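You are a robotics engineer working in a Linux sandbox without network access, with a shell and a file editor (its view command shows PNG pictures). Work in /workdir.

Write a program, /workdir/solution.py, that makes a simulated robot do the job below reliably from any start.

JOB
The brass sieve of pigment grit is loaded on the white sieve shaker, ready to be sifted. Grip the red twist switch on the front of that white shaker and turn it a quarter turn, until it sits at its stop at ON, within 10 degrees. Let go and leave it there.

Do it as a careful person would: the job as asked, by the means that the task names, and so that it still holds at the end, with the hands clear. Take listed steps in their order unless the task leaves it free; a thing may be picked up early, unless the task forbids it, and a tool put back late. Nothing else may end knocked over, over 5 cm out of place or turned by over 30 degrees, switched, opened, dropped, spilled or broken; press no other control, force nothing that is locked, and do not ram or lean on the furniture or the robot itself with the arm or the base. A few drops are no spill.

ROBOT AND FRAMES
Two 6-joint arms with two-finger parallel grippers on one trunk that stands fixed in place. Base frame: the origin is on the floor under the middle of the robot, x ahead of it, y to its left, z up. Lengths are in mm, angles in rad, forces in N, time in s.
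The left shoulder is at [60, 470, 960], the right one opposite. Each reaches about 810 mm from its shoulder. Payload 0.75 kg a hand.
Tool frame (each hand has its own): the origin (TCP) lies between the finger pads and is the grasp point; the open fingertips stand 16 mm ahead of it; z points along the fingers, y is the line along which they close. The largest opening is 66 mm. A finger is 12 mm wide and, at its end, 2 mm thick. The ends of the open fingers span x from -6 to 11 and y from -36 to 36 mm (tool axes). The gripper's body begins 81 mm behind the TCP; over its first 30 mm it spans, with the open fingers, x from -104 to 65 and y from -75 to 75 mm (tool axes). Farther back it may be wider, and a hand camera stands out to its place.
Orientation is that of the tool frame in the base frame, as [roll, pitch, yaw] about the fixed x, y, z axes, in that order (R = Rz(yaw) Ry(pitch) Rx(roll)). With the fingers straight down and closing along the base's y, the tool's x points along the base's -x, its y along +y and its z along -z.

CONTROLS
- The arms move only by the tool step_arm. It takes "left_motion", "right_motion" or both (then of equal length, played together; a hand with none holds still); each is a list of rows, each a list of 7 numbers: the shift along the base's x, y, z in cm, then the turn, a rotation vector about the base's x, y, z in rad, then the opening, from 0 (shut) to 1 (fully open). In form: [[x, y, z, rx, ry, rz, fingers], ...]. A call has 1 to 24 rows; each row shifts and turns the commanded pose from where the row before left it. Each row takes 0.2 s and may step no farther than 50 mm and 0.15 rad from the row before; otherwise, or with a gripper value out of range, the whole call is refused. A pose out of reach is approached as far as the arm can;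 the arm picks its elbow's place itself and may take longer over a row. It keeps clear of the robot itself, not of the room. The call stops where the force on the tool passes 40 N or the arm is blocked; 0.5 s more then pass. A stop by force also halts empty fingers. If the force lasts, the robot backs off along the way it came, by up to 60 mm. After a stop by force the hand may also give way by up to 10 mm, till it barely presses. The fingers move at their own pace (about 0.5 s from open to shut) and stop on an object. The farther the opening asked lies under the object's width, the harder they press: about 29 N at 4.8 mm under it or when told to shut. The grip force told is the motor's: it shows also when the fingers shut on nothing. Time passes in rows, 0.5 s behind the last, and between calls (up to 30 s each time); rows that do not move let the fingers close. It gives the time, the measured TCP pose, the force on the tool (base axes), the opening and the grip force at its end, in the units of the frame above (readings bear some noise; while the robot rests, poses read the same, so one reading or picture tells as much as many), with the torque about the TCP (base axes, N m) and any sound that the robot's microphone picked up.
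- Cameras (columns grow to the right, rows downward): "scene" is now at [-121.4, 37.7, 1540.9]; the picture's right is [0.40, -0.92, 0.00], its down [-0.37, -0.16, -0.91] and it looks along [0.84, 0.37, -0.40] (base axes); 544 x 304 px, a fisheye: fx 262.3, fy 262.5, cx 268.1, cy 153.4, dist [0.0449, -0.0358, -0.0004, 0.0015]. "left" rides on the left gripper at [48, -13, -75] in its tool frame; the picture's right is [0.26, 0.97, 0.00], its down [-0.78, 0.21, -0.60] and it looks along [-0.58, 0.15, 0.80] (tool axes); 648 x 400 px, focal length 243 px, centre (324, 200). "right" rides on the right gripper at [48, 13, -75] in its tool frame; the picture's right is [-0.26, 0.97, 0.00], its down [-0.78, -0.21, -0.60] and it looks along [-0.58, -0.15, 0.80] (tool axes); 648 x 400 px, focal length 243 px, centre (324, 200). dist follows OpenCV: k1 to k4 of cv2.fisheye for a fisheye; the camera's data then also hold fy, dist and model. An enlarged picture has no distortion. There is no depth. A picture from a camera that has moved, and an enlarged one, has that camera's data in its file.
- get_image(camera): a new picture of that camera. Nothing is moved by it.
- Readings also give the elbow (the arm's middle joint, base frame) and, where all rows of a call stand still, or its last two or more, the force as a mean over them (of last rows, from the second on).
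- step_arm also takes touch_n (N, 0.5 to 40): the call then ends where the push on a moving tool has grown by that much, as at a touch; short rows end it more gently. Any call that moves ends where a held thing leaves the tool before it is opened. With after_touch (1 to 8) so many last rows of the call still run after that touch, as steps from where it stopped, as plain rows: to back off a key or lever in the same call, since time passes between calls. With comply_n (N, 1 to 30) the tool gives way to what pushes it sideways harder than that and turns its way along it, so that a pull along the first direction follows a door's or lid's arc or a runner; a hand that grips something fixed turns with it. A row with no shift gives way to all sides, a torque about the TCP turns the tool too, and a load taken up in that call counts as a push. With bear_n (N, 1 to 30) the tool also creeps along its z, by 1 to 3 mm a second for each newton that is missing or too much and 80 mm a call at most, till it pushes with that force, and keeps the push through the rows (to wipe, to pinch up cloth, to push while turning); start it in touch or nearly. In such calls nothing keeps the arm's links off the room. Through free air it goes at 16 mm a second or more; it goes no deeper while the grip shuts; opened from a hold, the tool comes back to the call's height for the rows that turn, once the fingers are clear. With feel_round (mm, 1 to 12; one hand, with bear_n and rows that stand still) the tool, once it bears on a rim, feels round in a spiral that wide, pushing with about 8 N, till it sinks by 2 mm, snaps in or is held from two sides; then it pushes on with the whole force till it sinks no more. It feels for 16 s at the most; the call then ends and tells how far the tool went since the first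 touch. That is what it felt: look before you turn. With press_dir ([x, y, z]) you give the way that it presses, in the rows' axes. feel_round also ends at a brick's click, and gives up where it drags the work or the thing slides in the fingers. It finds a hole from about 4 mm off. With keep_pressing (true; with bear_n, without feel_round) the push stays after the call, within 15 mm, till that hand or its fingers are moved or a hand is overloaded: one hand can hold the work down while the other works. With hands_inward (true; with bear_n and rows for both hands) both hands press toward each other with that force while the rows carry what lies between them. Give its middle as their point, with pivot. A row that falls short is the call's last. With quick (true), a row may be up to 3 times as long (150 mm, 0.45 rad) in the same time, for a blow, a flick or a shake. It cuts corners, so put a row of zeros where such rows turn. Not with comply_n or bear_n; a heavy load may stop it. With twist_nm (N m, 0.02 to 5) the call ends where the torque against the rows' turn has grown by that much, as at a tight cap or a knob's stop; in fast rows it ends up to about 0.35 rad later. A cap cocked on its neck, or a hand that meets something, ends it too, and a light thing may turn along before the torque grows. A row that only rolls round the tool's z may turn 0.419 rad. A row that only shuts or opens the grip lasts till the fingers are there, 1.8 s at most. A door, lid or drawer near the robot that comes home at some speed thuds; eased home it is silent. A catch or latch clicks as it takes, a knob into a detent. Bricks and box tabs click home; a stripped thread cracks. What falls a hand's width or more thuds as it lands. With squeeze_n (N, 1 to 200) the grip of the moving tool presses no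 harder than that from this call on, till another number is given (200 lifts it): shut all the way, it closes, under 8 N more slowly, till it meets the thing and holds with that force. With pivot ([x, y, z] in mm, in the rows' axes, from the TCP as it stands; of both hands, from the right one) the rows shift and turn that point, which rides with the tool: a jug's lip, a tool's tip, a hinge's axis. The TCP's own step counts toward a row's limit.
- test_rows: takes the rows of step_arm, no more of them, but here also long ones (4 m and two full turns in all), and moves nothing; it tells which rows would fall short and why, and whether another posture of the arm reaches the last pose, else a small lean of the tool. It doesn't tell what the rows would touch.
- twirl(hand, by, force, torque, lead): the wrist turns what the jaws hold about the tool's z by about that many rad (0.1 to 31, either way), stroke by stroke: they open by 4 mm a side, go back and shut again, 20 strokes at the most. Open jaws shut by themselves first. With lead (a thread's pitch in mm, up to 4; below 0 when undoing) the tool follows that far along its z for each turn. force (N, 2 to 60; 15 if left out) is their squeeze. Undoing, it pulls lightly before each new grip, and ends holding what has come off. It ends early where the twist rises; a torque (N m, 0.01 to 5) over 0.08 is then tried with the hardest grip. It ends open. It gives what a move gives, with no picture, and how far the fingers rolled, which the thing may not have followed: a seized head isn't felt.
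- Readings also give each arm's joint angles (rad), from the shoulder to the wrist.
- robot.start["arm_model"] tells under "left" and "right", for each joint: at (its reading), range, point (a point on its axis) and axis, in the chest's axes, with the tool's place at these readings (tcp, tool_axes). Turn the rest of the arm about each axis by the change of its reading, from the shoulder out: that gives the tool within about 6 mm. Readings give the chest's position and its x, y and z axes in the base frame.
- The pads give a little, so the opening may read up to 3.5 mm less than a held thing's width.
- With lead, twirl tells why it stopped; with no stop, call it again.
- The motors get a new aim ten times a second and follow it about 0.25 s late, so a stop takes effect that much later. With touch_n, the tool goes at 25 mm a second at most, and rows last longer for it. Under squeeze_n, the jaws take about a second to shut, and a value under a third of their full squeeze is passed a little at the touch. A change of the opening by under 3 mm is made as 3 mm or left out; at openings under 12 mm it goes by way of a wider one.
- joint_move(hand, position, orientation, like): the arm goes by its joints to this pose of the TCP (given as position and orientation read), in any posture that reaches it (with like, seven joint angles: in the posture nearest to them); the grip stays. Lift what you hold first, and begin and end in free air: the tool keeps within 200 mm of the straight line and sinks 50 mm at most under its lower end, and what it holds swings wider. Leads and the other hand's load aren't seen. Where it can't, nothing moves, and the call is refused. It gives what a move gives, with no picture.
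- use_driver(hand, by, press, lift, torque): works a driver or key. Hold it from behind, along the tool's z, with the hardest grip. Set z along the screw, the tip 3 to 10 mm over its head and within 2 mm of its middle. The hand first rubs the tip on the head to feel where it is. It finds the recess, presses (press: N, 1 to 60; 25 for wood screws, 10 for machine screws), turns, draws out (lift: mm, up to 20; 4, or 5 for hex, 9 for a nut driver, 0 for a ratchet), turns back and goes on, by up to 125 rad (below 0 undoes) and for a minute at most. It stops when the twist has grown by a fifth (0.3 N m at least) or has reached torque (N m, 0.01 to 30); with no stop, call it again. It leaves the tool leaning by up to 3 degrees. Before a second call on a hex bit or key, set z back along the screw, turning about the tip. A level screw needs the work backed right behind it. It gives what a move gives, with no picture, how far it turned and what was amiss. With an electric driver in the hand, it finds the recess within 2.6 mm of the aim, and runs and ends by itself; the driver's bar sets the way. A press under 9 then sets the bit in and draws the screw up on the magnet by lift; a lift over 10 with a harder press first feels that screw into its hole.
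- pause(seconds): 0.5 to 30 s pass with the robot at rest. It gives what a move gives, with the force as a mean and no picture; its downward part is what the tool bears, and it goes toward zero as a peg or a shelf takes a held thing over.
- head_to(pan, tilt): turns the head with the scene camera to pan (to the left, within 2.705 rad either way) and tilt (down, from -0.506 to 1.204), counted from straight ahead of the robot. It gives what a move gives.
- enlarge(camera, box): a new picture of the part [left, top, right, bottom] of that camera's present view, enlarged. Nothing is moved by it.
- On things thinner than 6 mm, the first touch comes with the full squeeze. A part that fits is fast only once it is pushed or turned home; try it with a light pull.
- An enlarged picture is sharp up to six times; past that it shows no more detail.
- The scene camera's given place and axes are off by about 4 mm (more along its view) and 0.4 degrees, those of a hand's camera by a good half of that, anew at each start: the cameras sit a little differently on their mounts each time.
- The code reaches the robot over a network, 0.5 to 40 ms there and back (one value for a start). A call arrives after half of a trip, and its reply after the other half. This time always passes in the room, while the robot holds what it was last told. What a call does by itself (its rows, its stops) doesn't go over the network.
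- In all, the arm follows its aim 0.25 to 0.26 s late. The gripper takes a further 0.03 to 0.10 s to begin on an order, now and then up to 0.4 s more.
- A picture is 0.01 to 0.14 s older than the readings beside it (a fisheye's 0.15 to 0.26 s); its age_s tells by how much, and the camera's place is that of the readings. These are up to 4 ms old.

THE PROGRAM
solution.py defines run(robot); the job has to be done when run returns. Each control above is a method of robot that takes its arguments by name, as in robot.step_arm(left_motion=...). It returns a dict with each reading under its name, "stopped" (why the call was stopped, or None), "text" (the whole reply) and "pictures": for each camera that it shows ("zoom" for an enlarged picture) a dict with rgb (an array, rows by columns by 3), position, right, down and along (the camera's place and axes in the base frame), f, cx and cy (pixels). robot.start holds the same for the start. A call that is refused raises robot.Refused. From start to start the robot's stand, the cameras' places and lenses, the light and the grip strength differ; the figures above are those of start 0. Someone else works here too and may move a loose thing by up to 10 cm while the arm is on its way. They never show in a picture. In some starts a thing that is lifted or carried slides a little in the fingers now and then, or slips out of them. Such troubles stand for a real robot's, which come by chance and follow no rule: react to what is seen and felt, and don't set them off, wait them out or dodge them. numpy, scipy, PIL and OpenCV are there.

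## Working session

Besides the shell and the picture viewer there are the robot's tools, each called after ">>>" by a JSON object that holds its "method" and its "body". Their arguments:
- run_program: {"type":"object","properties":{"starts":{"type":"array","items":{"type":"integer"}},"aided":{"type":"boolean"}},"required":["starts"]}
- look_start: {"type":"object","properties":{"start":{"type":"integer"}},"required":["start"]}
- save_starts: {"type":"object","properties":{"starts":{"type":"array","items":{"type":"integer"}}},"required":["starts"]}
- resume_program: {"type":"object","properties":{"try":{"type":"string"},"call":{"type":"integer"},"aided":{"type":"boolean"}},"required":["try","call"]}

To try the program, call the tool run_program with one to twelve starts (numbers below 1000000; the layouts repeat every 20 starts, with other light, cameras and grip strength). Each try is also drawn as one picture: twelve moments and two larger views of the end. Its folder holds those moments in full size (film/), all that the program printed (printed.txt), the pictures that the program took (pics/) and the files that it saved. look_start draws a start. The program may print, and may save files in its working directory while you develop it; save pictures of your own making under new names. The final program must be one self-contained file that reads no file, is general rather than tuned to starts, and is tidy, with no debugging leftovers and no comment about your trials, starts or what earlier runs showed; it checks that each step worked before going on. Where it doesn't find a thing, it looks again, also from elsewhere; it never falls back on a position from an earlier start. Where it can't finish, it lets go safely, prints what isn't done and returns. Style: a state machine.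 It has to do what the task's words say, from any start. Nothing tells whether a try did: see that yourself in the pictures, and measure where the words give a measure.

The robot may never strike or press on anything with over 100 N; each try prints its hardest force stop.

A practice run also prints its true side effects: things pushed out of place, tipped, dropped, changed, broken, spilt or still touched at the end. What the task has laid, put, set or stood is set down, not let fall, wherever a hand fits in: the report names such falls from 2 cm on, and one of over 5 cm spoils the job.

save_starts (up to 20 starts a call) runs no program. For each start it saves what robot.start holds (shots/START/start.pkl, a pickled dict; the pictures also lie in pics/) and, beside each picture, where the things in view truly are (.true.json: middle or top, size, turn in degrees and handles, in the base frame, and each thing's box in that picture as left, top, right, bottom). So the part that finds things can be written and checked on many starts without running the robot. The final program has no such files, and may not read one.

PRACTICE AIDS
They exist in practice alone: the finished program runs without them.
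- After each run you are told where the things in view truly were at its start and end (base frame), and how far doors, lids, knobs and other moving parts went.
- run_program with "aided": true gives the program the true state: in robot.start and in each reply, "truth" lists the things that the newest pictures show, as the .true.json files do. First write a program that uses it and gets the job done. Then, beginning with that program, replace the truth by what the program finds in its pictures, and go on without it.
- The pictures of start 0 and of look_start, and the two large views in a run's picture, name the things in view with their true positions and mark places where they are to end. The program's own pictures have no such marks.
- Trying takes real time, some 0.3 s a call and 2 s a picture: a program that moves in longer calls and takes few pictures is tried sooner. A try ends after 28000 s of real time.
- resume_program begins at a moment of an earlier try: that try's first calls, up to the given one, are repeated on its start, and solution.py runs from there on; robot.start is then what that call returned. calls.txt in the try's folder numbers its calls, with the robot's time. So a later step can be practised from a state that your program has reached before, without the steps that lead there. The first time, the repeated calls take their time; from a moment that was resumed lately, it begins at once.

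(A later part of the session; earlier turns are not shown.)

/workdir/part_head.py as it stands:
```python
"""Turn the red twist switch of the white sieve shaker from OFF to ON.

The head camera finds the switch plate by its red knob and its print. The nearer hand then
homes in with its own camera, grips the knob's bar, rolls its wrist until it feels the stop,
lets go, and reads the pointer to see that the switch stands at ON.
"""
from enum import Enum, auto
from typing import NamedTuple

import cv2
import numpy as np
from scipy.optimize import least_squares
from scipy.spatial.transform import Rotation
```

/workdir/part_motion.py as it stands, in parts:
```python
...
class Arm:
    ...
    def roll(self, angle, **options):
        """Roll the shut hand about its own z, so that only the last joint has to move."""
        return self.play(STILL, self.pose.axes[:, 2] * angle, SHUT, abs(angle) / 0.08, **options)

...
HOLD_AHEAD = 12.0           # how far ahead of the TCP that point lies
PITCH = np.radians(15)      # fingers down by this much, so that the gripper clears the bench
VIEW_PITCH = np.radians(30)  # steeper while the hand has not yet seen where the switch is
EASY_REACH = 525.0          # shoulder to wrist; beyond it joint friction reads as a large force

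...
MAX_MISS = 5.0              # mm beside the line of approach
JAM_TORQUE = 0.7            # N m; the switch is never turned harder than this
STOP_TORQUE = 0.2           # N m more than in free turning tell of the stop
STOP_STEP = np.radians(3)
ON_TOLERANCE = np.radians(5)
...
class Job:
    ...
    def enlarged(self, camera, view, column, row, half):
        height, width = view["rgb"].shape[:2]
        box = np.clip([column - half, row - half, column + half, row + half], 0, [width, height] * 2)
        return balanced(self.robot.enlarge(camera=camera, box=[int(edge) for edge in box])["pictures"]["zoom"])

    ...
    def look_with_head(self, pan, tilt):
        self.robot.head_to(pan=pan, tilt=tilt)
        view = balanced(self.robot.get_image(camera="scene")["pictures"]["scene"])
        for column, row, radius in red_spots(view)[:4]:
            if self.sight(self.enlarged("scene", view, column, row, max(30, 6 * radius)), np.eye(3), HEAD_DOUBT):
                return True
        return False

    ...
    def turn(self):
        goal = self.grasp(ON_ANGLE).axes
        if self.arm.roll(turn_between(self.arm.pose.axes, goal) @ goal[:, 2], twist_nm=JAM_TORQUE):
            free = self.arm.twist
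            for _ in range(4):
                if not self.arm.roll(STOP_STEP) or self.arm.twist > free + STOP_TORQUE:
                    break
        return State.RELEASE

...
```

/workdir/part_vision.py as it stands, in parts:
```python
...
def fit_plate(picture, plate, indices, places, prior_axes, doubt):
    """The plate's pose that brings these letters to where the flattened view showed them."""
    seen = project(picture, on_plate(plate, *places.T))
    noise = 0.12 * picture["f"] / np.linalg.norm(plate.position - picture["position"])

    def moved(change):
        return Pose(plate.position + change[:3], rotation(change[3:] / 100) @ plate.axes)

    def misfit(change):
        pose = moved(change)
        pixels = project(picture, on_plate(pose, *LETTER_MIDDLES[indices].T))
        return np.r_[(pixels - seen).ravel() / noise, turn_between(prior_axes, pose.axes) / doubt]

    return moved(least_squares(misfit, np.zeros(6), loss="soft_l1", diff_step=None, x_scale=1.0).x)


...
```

View /workdir/m.png

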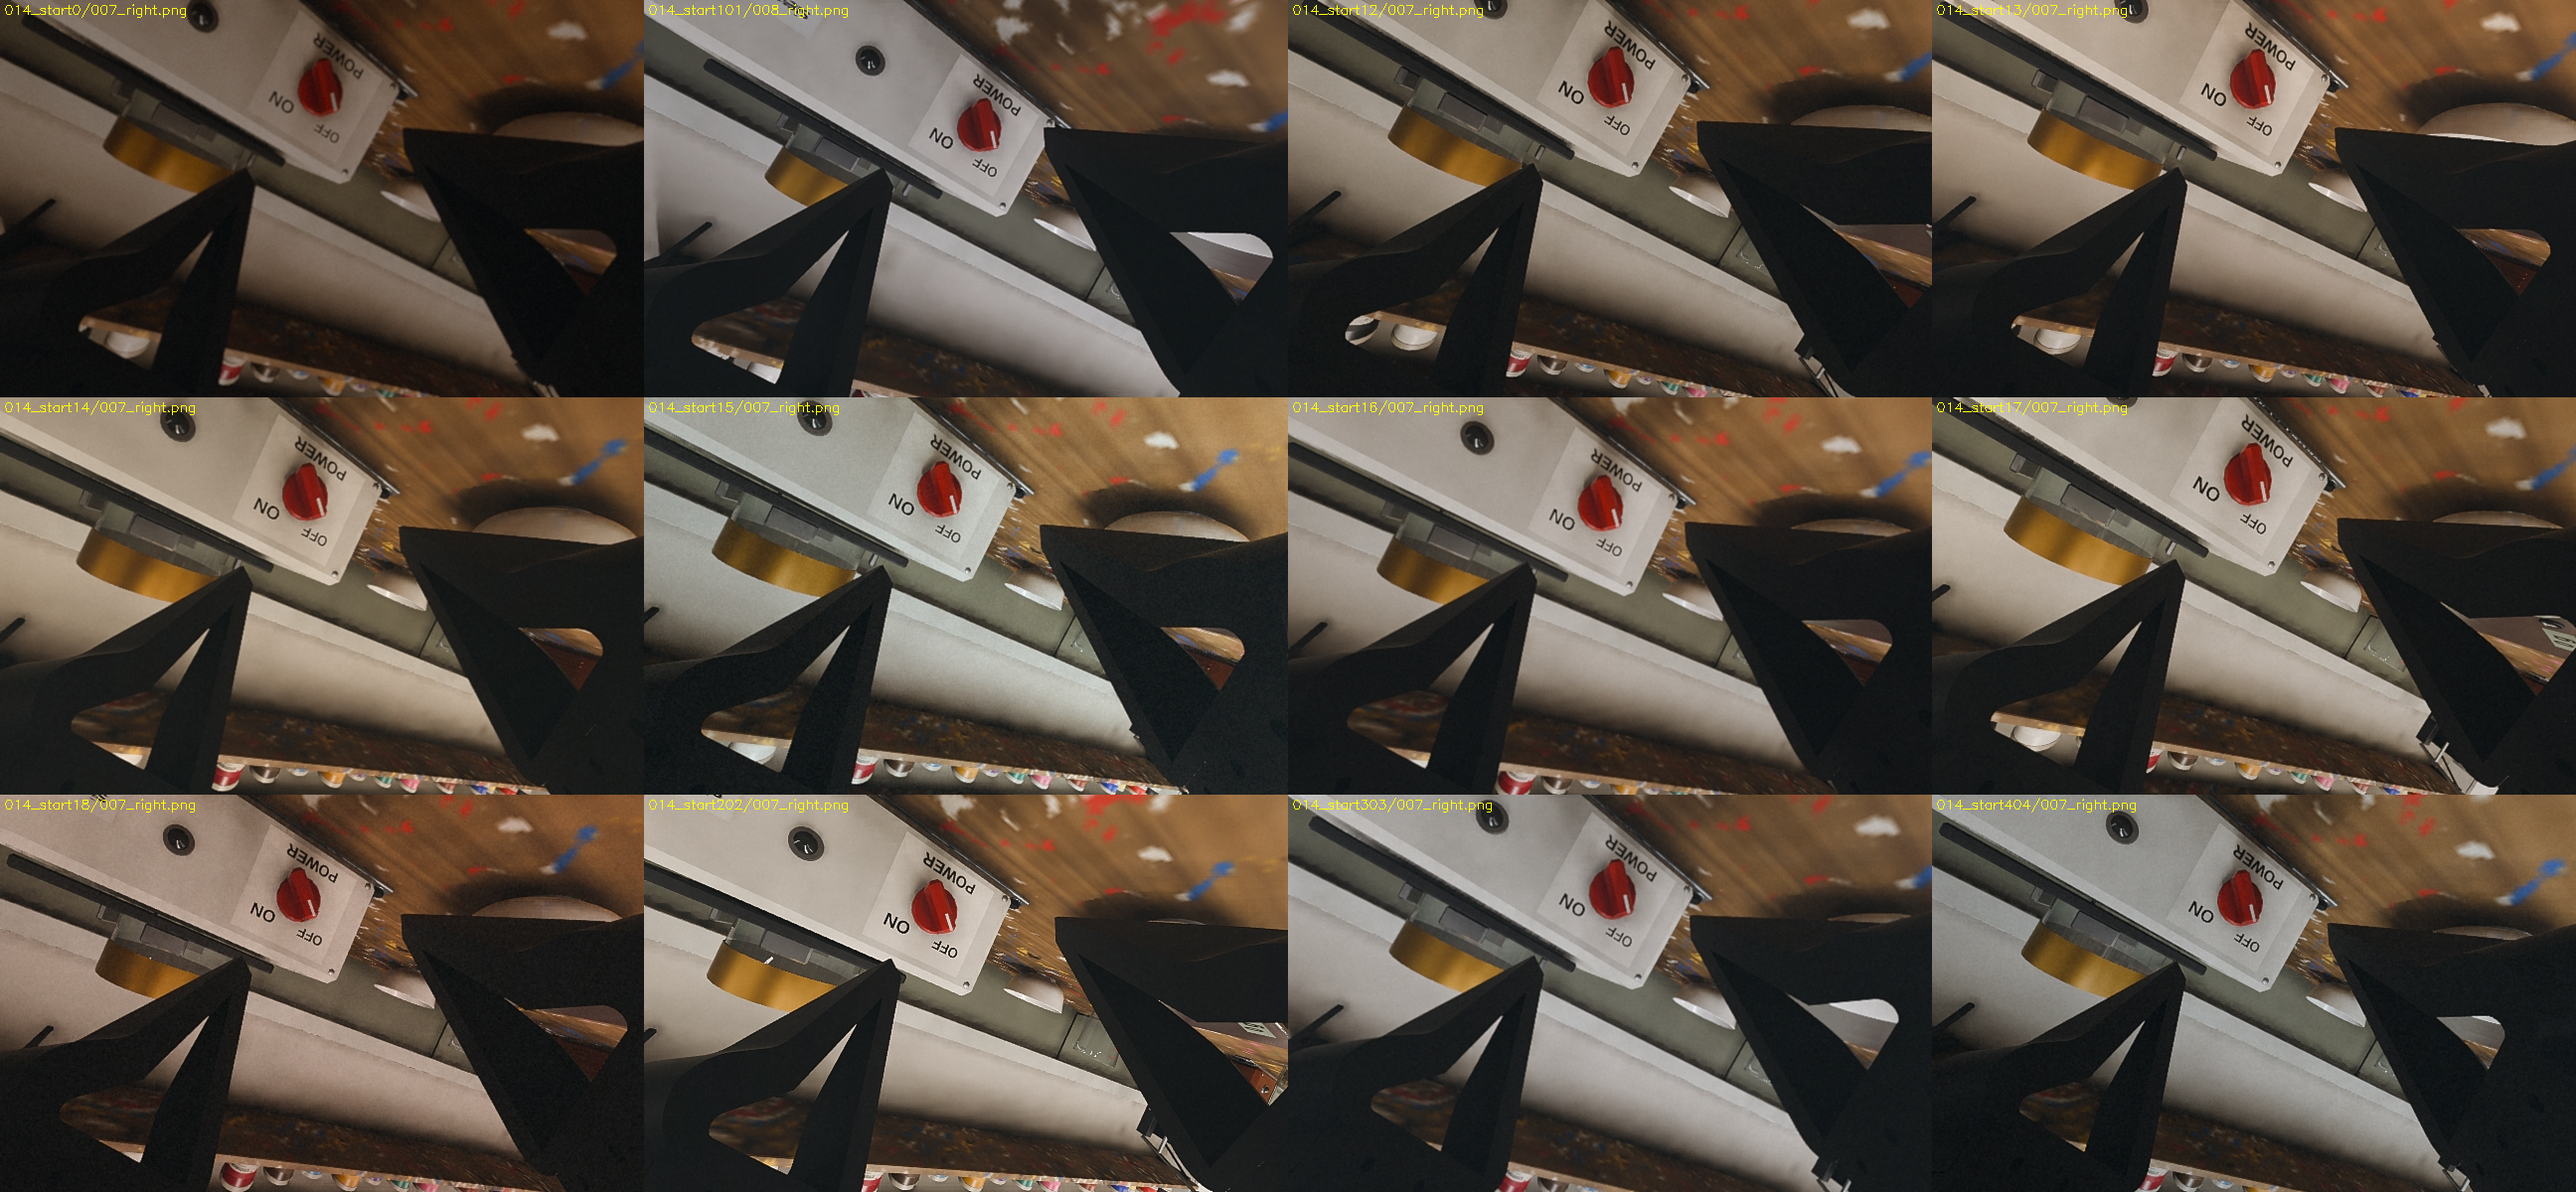

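```bash
cd /workdir; python - <<'EOF'
s=open('part_motion.py').read()
s=s.replace('''JAM_TORQUE = 0.7            # N m; the switch is never turned harder than this
STOP_TORQUE = 0.2           # N m more than in free turning tell of the stop
''','''FIRM_TORQUE = 0.7           # N m; the turning ends here, wherever the switch stands
STOP_TORQUE = 0.2           # N m more than in free turning tell of the stop
''')
s=s.replace('''twist_nm=JAM_TORQUE):
            free = self.arm.twist
            for _ in range(4):
                if not self.arm.roll(STOP_STEP) or self.arm.twist > free + STOP_TORQUE:
''','''twist_nm=FIRM_TORQUE):
            enough = min(self.arm.twist + STOP_TORQUE, FIRM_TORQUE)
            for _ in range(4):
                if not self.arm.roll(STOP_STEP) or self.arm.twist > enough:
''')
s=s.replace('''        height, width = view["rgb"].shape[:2]
''','''        height, width = view["rgb"].shape[:2]
        half = max(half, 30)
''')
s=s.replace('column, row, max(30, 6 * radius))','column, row, 6 * radius)')
s=s.replace('''PITCH = np.radians(15)      # fingers down by this much, so that the gripper clears the bench
VIEW_PITCH = np.radians(30)  # steeper while the hand has not yet seen where the switch is
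''','''PITCH = np.radians(15)      # fingers down by this much, so that the gripper clears the bench
LOOK_PITCH = 2 * PITCH      # steeper and higher while the hand is still looking for the switch
''').replace('VIEW_PITCH','LOOK_PITCH')
open('part_motion.py','w').write(s)
s=open('part_vision.py').read()
s=s.replace(', loss="soft_l1", diff_step=None, x_scale=1.0)',', loss="soft_l1", x_scale=1.0)')
open('part_vision.py','w').write(s)
s=open('part_head.py').read()
s=s.replace('''homes in with its own camera, grips the knob's bar, rolls its wrist until it feels the stop,
lets go, and reads the pointer to see that the switch stands at ON.''','''homes in with its own camera, which it sets true by its own fingertips. It grips the knob's
bar, rolls its wrist until it feels the stop, lets go, and reads the pointer to see that the
switch stands at ON.''')
open('part_head.py','w').write(s)
EOF
cat part_head.py part_vision.py part_motion.py > solution.py; python -m pyflakes solution.py 2>&1 | head; python -c "import ast;ast.parse(open('solution.py').read())"; wc -l solution.py; awk 'length>115' solution.py; sed -n '/^def on_white_housing/,$p' solution.py
```

```text
python3.13: No module named pyflakes
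596 solution.py
def on_white_housing(picture, plate):
    """Whether the housing beside the plate is about as white as the plate itself."""
    def colours(u_range, v_range):
        u, v = np.meshgrid(np.linspace(*u_range, 12), np.linspace(*v_range, 12))
        return sample(picture, on_plate(plate, u, v))

    white = np.percentile(colours((-40, 40), (33, 42)), 70, axis=(0, 1)) + 1
    return any(np.percentile(whiteness(colours(strip, (-35, 35)) / white), 70) > 0.4
               for strip in ((50, 80), (-58, -48)))


def pointer_angle(picture, plate):
    """The angle of the bar's white stripe, clockwise from upright, or None if it doesn't show."""
    angles = np.radians(np.arange(-90, 90.1, 0.5))[:, None]
    along = np.linspace(7, 17, 21)

    def line(aside):
        u = along * np.sin(angles) + aside * np.cos(angles)
        v = along * np.cos(angles) - aside * np.sin(angles)
        return sample(picture, on_plate(plate, u, v, BAR_FRONT))[..., 1].mean(axis=1)

    stripe = sum(line(aside) for aside in (-1, -0.5, 0, 0.5, 1)) / 5
    flanks = np.maximum(line(-3), line(3))
    contrast = (stripe - flanks) / (stripe + flanks + 20)
    if contrast.max() < 0.2:
        return None
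    weights = np.maximum(contrast - 0.7 * contrast.max(), 0)
    return float(weights @ angles[:, 0] / weights.sum())


# The outline of an open finger's end as its hand's camera sees it, in the tool frame.
FINGER_OUTLINE = np.array([(11.4, 43.5, 0.0), (8.3, 33.8, 18.0), (-1.7, 33.3, 17.0), (-8.2, 35.2, 0.0)])


def mount_error(picture, tool):
    """How far a hand's camera is from its given place (tool axes), going by the open fingers.

    None if their dark outline doesn't stand out.
    """
    points, outward = [], []
    for outline in (FINGER_OUTLINE, FINGER_OUTLINE * (1, -1, 1)):
        corners = tool.position + outline @ tool.axes.T
        for start, end in zip(corners, corners[1:]):
            normal = unit(np.cross(start - picture["position"], end - start))
            points.extend(np.linspace(start, end, 14)[1:-1])
            outward.extend([normal * np.sign(normal @ (start - corners.mean(axis=0)))] * 12)
    points, outward = np.array(points), np.array(outward)

    def beside(errors, distance):
        return [sample(picture, points + side * distance * outward - errors[:, None])[..., 0] for side in (1, -1)]

    def contrast(errors):
        outside, inside = beside(errors, 1.0)
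        return np.minimum((outside - inside) / (outside + inside + 10), 0.3).mean(axis=1)

    grid = (np.indices((15,) * 3).reshape(3, -1).T - 7) * (1, 1, 1.6) @ camera_axes(picture).T
    error = grid[contrast(grid).argmax()]
    errors = error + grid / 5
    error = errors[np.subtract(*beside(errors, 0.5)).mean(axis=1).argmax()]
    return tool.axes.T @ error if contrast(error[None])[0] > 0.24 else None


# --------------------------------------------------------------------------- moving

SHOULDERS = {"left": np.array([60.0, 470.0, 960.0]), "right": np.array([60.0, -470.0, 960.0])}
INWARD = {"left": -1, "right": 1}   # the way along y from each shoulder to the robot's middle
UP = np.array([0.0, 0.0, 1.0])
STILL = np.zeros(3)
WRIST_TO_TCP = 200.0
OPEN, NARROW, SHUT = 1.0, 0.45, 0.0


class Arm:
    """One arm, with its latest readings. Every move returns whether it ran to its end."""

    def __init__(self, robot, side):
        self.robot, self.side, self.reply = robot, side, robot.start
        self.rest_axes = self.pose.axes
        self.mount_error = np.zeros(3)

    def reading(self, name):
        return self.reply[f"{self.side}_{name}"]

    @property
    def pose(self):
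        return Pose(np.array(self.reading("position")),
                    Rotation.from_euler("xyz", self.reading("orientation")).as_matrix())

    @property
    def twist(self):
        """The torque against a clockwise roll, N m."""
        return -self.pose.axes[:, 2] @ self.reading("wrist_torque")

    def look(self):
        """A picture of the hand's camera, which also shows how that camera sits on its mount."""
        view = balanced(self.robot.get_image(camera=self.side)["pictures"][self.side])
        error = mount_error(view, self.pose)
        if error is not None:
            self.mount_error = error
        return view

    def corrected(self, picture):
        return {**picture, "position": picture["position"] + self.pose.axes @ self.mount_error}

    def play(self, shift, turn, opening, count, **options):
        """Shift (mm) and turn (rad) the commanded pose in count equal rows."""
        count = max(1, int(np.ceil(count)))
        rows = [[*map(float, shift / 10 / count), *map(float, turn / count), opening]] * count
        for first in range(0, count, 24):
            self.reply = self.robot.step_arm(**{f"{self.side}_motion": rows[first:first + 24]}, **options)
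            if self.reply["stopped"]:
                return False
        return True

    def move_to(self, goal, opening, step=25.0):
        shift, turn = goal.position - self.pose.position, turn_between(self.pose.axes, goal.axes)
        return self.play(shift, turn, opening, max(np.linalg.norm(shift) / step, np.linalg.norm(turn) / 0.1))

    def draw_back(self, distance, lift, step):
        """Draw the open hand back along its fingers, and upward."""
        return self.move_to(drawn_back(self.pose, distance, lift), OPEN, step)

    def set_fingers(self, opening):
        return self.play(STILL, STILL, opening, 2)

    def roll(self, angle, **options):
        """Roll the shut hand about its own z, so that only the last joint has to move."""
        return self.play(STILL, self.pose.axes[:, 2] * angle, SHUT, abs(angle) / 0.08, **options)

    def park(self):
        """Bring the hand high in front of its own shoulder, out of the way."""
        place = SHOULDERS[self.side] + (190, 90 * INWARD[self.side], 190)
        self.move_to(Pose(place, self.rest_axes), OPEN, step=35)
        return np.linalg.norm(self.pose.position - place) < 60


def drawn_back(pose, distance, lift=0.0):
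    return Pose(pose.position - distance * pose.axes[:, 2] + lift * UP, pose.axes)


# --------------------------------------------------------------------------- the grasp

# The fingertips stop well above the knob's disc: rubbing it as they open would turn it back.
HOLD_HEIGHT = 24.5          # middle of the stretch of bar between the pads
HOLD_AHEAD = 12.0           # how far ahead of the TCP that point lies
PITCH = np.radians(15)      # fingers down by this much, so that the gripper clears the bench
LOOK_PITCH = 2 * PITCH      # steeper and higher while the hand is still looking for the switch
EASY_REACH = 525.0          # shoulder to wrist; beyond it joint friction reads as a large force


def grasp_pose(plate, angle, yaw, pitch=PITCH):
    """The tool's pose on a bar that points at angle: pads along its sides, camera below."""
    z = plate.axes @ (np.cos(pitch) * np.cos(yaw), np.cos(pitch) * np.sin(yaw), -np.sin(pitch))
    bar = plate.axes @ (0, -np.sin(angle), np.cos(angle))
    y = unit(np.cross(bar, z))
    return Pose(on_plate(plate, 0, 0, HOLD_HEIGHT) - HOLD_AHEAD * z, np.column_stack([np.cross(y, z), y, z]))


def easy_yaw(plate, side):
    """The least slant toward the shoulder that keeps the elbow well bent, or None."""
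    for yaw in np.radians(np.arange(0, 16)) * INWARD[side]:
        wrist = drawn_back(grasp_pose(plate, 0, yaw), WRIST_TO_TCP).position
        if np.linalg.norm(wrist - SHOULDERS[side]) < EASY_REACH:
            return yaw
    return None


# --------------------------------------------------------------------------- the job

HEAD_VIEWS = [(0.0, 0.7), (0.5, 0.7), (-0.5, 0.7), (0.0, 0.4), (0.0, 1.0)]   # pan, tilt
HEAD_DOUBT = np.radians([0.5, 0.5, 15])     # the plate is upright, but may face another way
HAND_DOUBT = np.radians([5, 5, 5])          # a hand lies some degrees off its readings
MAX_MISS = 5.0              # mm beside the line of approach
FIRM_TORQUE = 0.7           # N m; the turning ends here, wherever the switch stands
STOP_TORQUE = 0.2           # N m more than in free turning tell of the stop
STOP_STEP = np.radians(3)
ON_TOLERANCE = np.radians(5)
MAX_APPROACHES = 6
MAX_SEARCHES = 2


class State(Enum):
    FIND = auto()       # find the switch with the head camera
    UNCOVER = auto()    # take both hands out of that camera's view
    STAGE = auto()      # park one hand, bring the other before the switch
    CHECK = auto()      # read the pointer with the hand camera
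    AIM = auto()        # home in on the bar
    GRIP = auto()       # straddle the bar and shut
    TURN = auto()       # roll clockwise up to the stop
    RELEASE = auto()    # open and back off
    WITHDRAW = auto()   # get the hand clear
    END = auto()


class Job:
    """The state machine: each state's method does one step, checks it and names the next state."""

    def __init__(self, robot):
        self.robot = robot
        self.arms = {side: Arm(robot, side) for side in SHOULDERS}
        self.arm = None         # the working arm, while it is out at the switch
        self.plate = None       # the switch plate, as last seen
        self.angle = None       # the pointer, as last seen
        self.yaw = 0.0
        self.searches = 0
        self.approaches = 0
        self.trouble = None

    def run(self):
        state = State.FIND
        while state is not State.END:
            try:
                state = getattr(self, state.name.lower())()
            except self.robot.Refused as refusal:
                self.trouble = f"a call was refused in {state.name}: {refusal}"
                state = State.END if state is State.WITHDRAW else State.WITHDRAW
        if self.trouble:
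            print(f"Not done: switching the shaker ON and leaving it clear; {self.trouble}.")
        else:
            print(f"Done: the switch stands {np.degrees(self.left_to_turn()):.0f} degrees from its stop at ON.")

    def give_up(self, trouble):
        self.trouble = trouble
        return State.WITHDRAW

    # ----- looking

    def enlarged(self, camera, view, column, row, half):
        height, width = view["rgb"].shape[:2]
        half = max(half, 30)
        box = np.clip([column - half, row - half, column + half, row + half], 0, [width, height] * 2)
        return balanced(self.robot.enlarge(camera=camera, box=[int(edge) for edge in box])["pictures"]["zoom"])

    def sight(self, picture, axes, doubt):
        """Take plate and pointer from the picture, if it shows them on the white shaker."""
        plate = locate_plate(picture, axes, doubt)
        if plate is None or not on_white_housing(picture, plate):
            return False
        angle = pointer_angle(picture, plate)
        if angle is None:
            return False
        self.plate, self.angle = plate, float(np.clip(angle, -ON_ANGLE, ON_ANGLE))
        return True

    def look_with_head(self, pan, tilt):
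        self.robot.head_to(pan=pan, tilt=tilt)
        view = balanced(self.robot.get_image(camera="scene")["pictures"]["scene"])
        for column, row, radius in red_spots(view)[:4]:
            if self.sight(self.enlarged("scene", view, column, row, 6 * radius), np.eye(3), HEAD_DOUBT):
                return True
        return False

    def look_with_hand(self):
        view = self.arm.look()
        for column, row, radius in red_spots(view)[:2]:
            picture = self.enlarged(self.arm.side, view, column, row, 3 * radius)
            if self.sight(self.arm.corrected(picture), self.plate.axes, HAND_DOUBT):
                return True
        return self.sight(self.arm.corrected(view), self.plate.axes, HAND_DOUBT)

    def search_with_hand(self):
        """Look from where the hand is, and if need be from farther back at other rolls."""
        if self.look_with_hand():
            return True
        for angle in (ON_ANGLE, -ON_ANGLE):
            self.arm.move_to(self.viewpoint(angle, 125), OPEN)
            if self.look_with_hand():
                return True
        return False

    # ----- measures

    def grasp(self, angle):
        return grasp_pose(self.plate, angle, self.yaw)

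    def viewpoint(self, angle, back):
        return drawn_back(grasp_pose(self.plate, angle, self.yaw, LOOK_PITCH), back)

    def left_to_turn(self):
        return ON_ANGLE - self.angle

    def offset(self):
        """Where the TCP is from the grasp, in the grasp's axes."""
        grasp = self.grasp(self.angle)
        return grasp.axes.T @ (self.arm.pose.position - grasp.position)

    def lined_up(self):
        return np.abs(self.offset()[:2]).max() < MAX_MISS

    # ----- states

    def find(self):
        for pan, tilt in HEAD_VIEWS if self.searches else HEAD_VIEWS[:1]:
            if self.look_with_head(pan, tilt):
                return State.STAGE
        return State.UNCOVER

    def uncover(self):
        self.searches += 1
        if self.searches > MAX_SEARCHES:
            return self.give_up("the switch cannot be seen")
        if self.arm:
            self.arm.draw_back(40, lift=80, step=20)
            self.arm = None
        for arm in self.arms.values():
            if not arm.park():
                return self.give_up(f"the {arm.side} hand is blocked")
        return State.FIND

    def stage(self):
        side, other = ("left", "right") if self.plate.position[1] > 30 else ("right", "left")
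        self.yaw = easy_yaw(self.plate, side)
        if self.yaw is None:
            return self.give_up("the switch is out of reach")
        if not self.arms[other].park():
            return self.give_up(f"the {other} hand is blocked")
        self.arm = self.arms[side]
        if not self.arm.move_to(self.viewpoint(self.angle, 105), OPEN):
            return State.UNCOVER
        return State.CHECK

    def check(self):
        if not self.search_with_hand():
            return State.UNCOVER
        if self.left_to_turn() < ON_TOLERANCE:
            return State.WITHDRAW
        if self.approaches >= MAX_APPROACHES:
            return self.give_up(f"the switch is still {np.degrees(self.left_to_turn()):.0f} degrees short")
        return State.AIM

    def aim(self):
        # Always advancing keeps the joints' friction on one side, so that each step lands true.
        self.approaches += 1
        for back in (80, 55, 30):
            if not (self.arm.move_to(drawn_back(self.grasp(self.angle), back), OPEN, step=12)
                    and self.look_with_hand()):
                return State.RELEASE
        return State.GRIP

    def grip(self):
        for back in (16, 0):
            if not (self.arm.move_to(drawn_back(self.grasp(self.angle), back), NARROW, step=5)
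                    and self.lined_up()):
                return State.RELEASE
        if not (self.arm.set_fingers(SHUT) and abs(self.arm.reading("finger_gap") - BAR_THICKNESS) < 6):
            return State.RELEASE
        return State.TURN

    def turn(self):
        goal = self.grasp(ON_ANGLE).axes
        if self.arm.roll(turn_between(self.arm.pose.axes, goal) @ goal[:, 2], twist_nm=FIRM_TORQUE):
            enough = min(self.arm.twist + STOP_TORQUE, FIRM_TORQUE)
            for _ in range(4):
                if not self.arm.roll(STOP_STEP) or self.arm.twist > enough:
                    break
        return State.RELEASE

    def release(self):
        self.arm.set_fingers(OPEN)
        if self.arm.reading("finger_gap") < 3 * BAR_THICKNESS:
            return self.give_up("the fingers do not open")
        # The lift makes up for the sag that comes when the joints reverse.
        self.arm.draw_back(65, lift=20, step=10)
        if self.offset()[2] > -30:
            return self.give_up("the hand does not come away from the switch")
        return State.CHECK

    def withdraw(self):
        if self.arm:
            self.arm.set_fingers(OPEN)
            self.arm.draw_back(60, lift=80, step=20)
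            if np.linalg.norm(self.offset()) < 80 and not self.trouble:
                self.trouble = "the hand is still close to the switch"
        return State.END


def run(robot):
    Job(robot).run()
```

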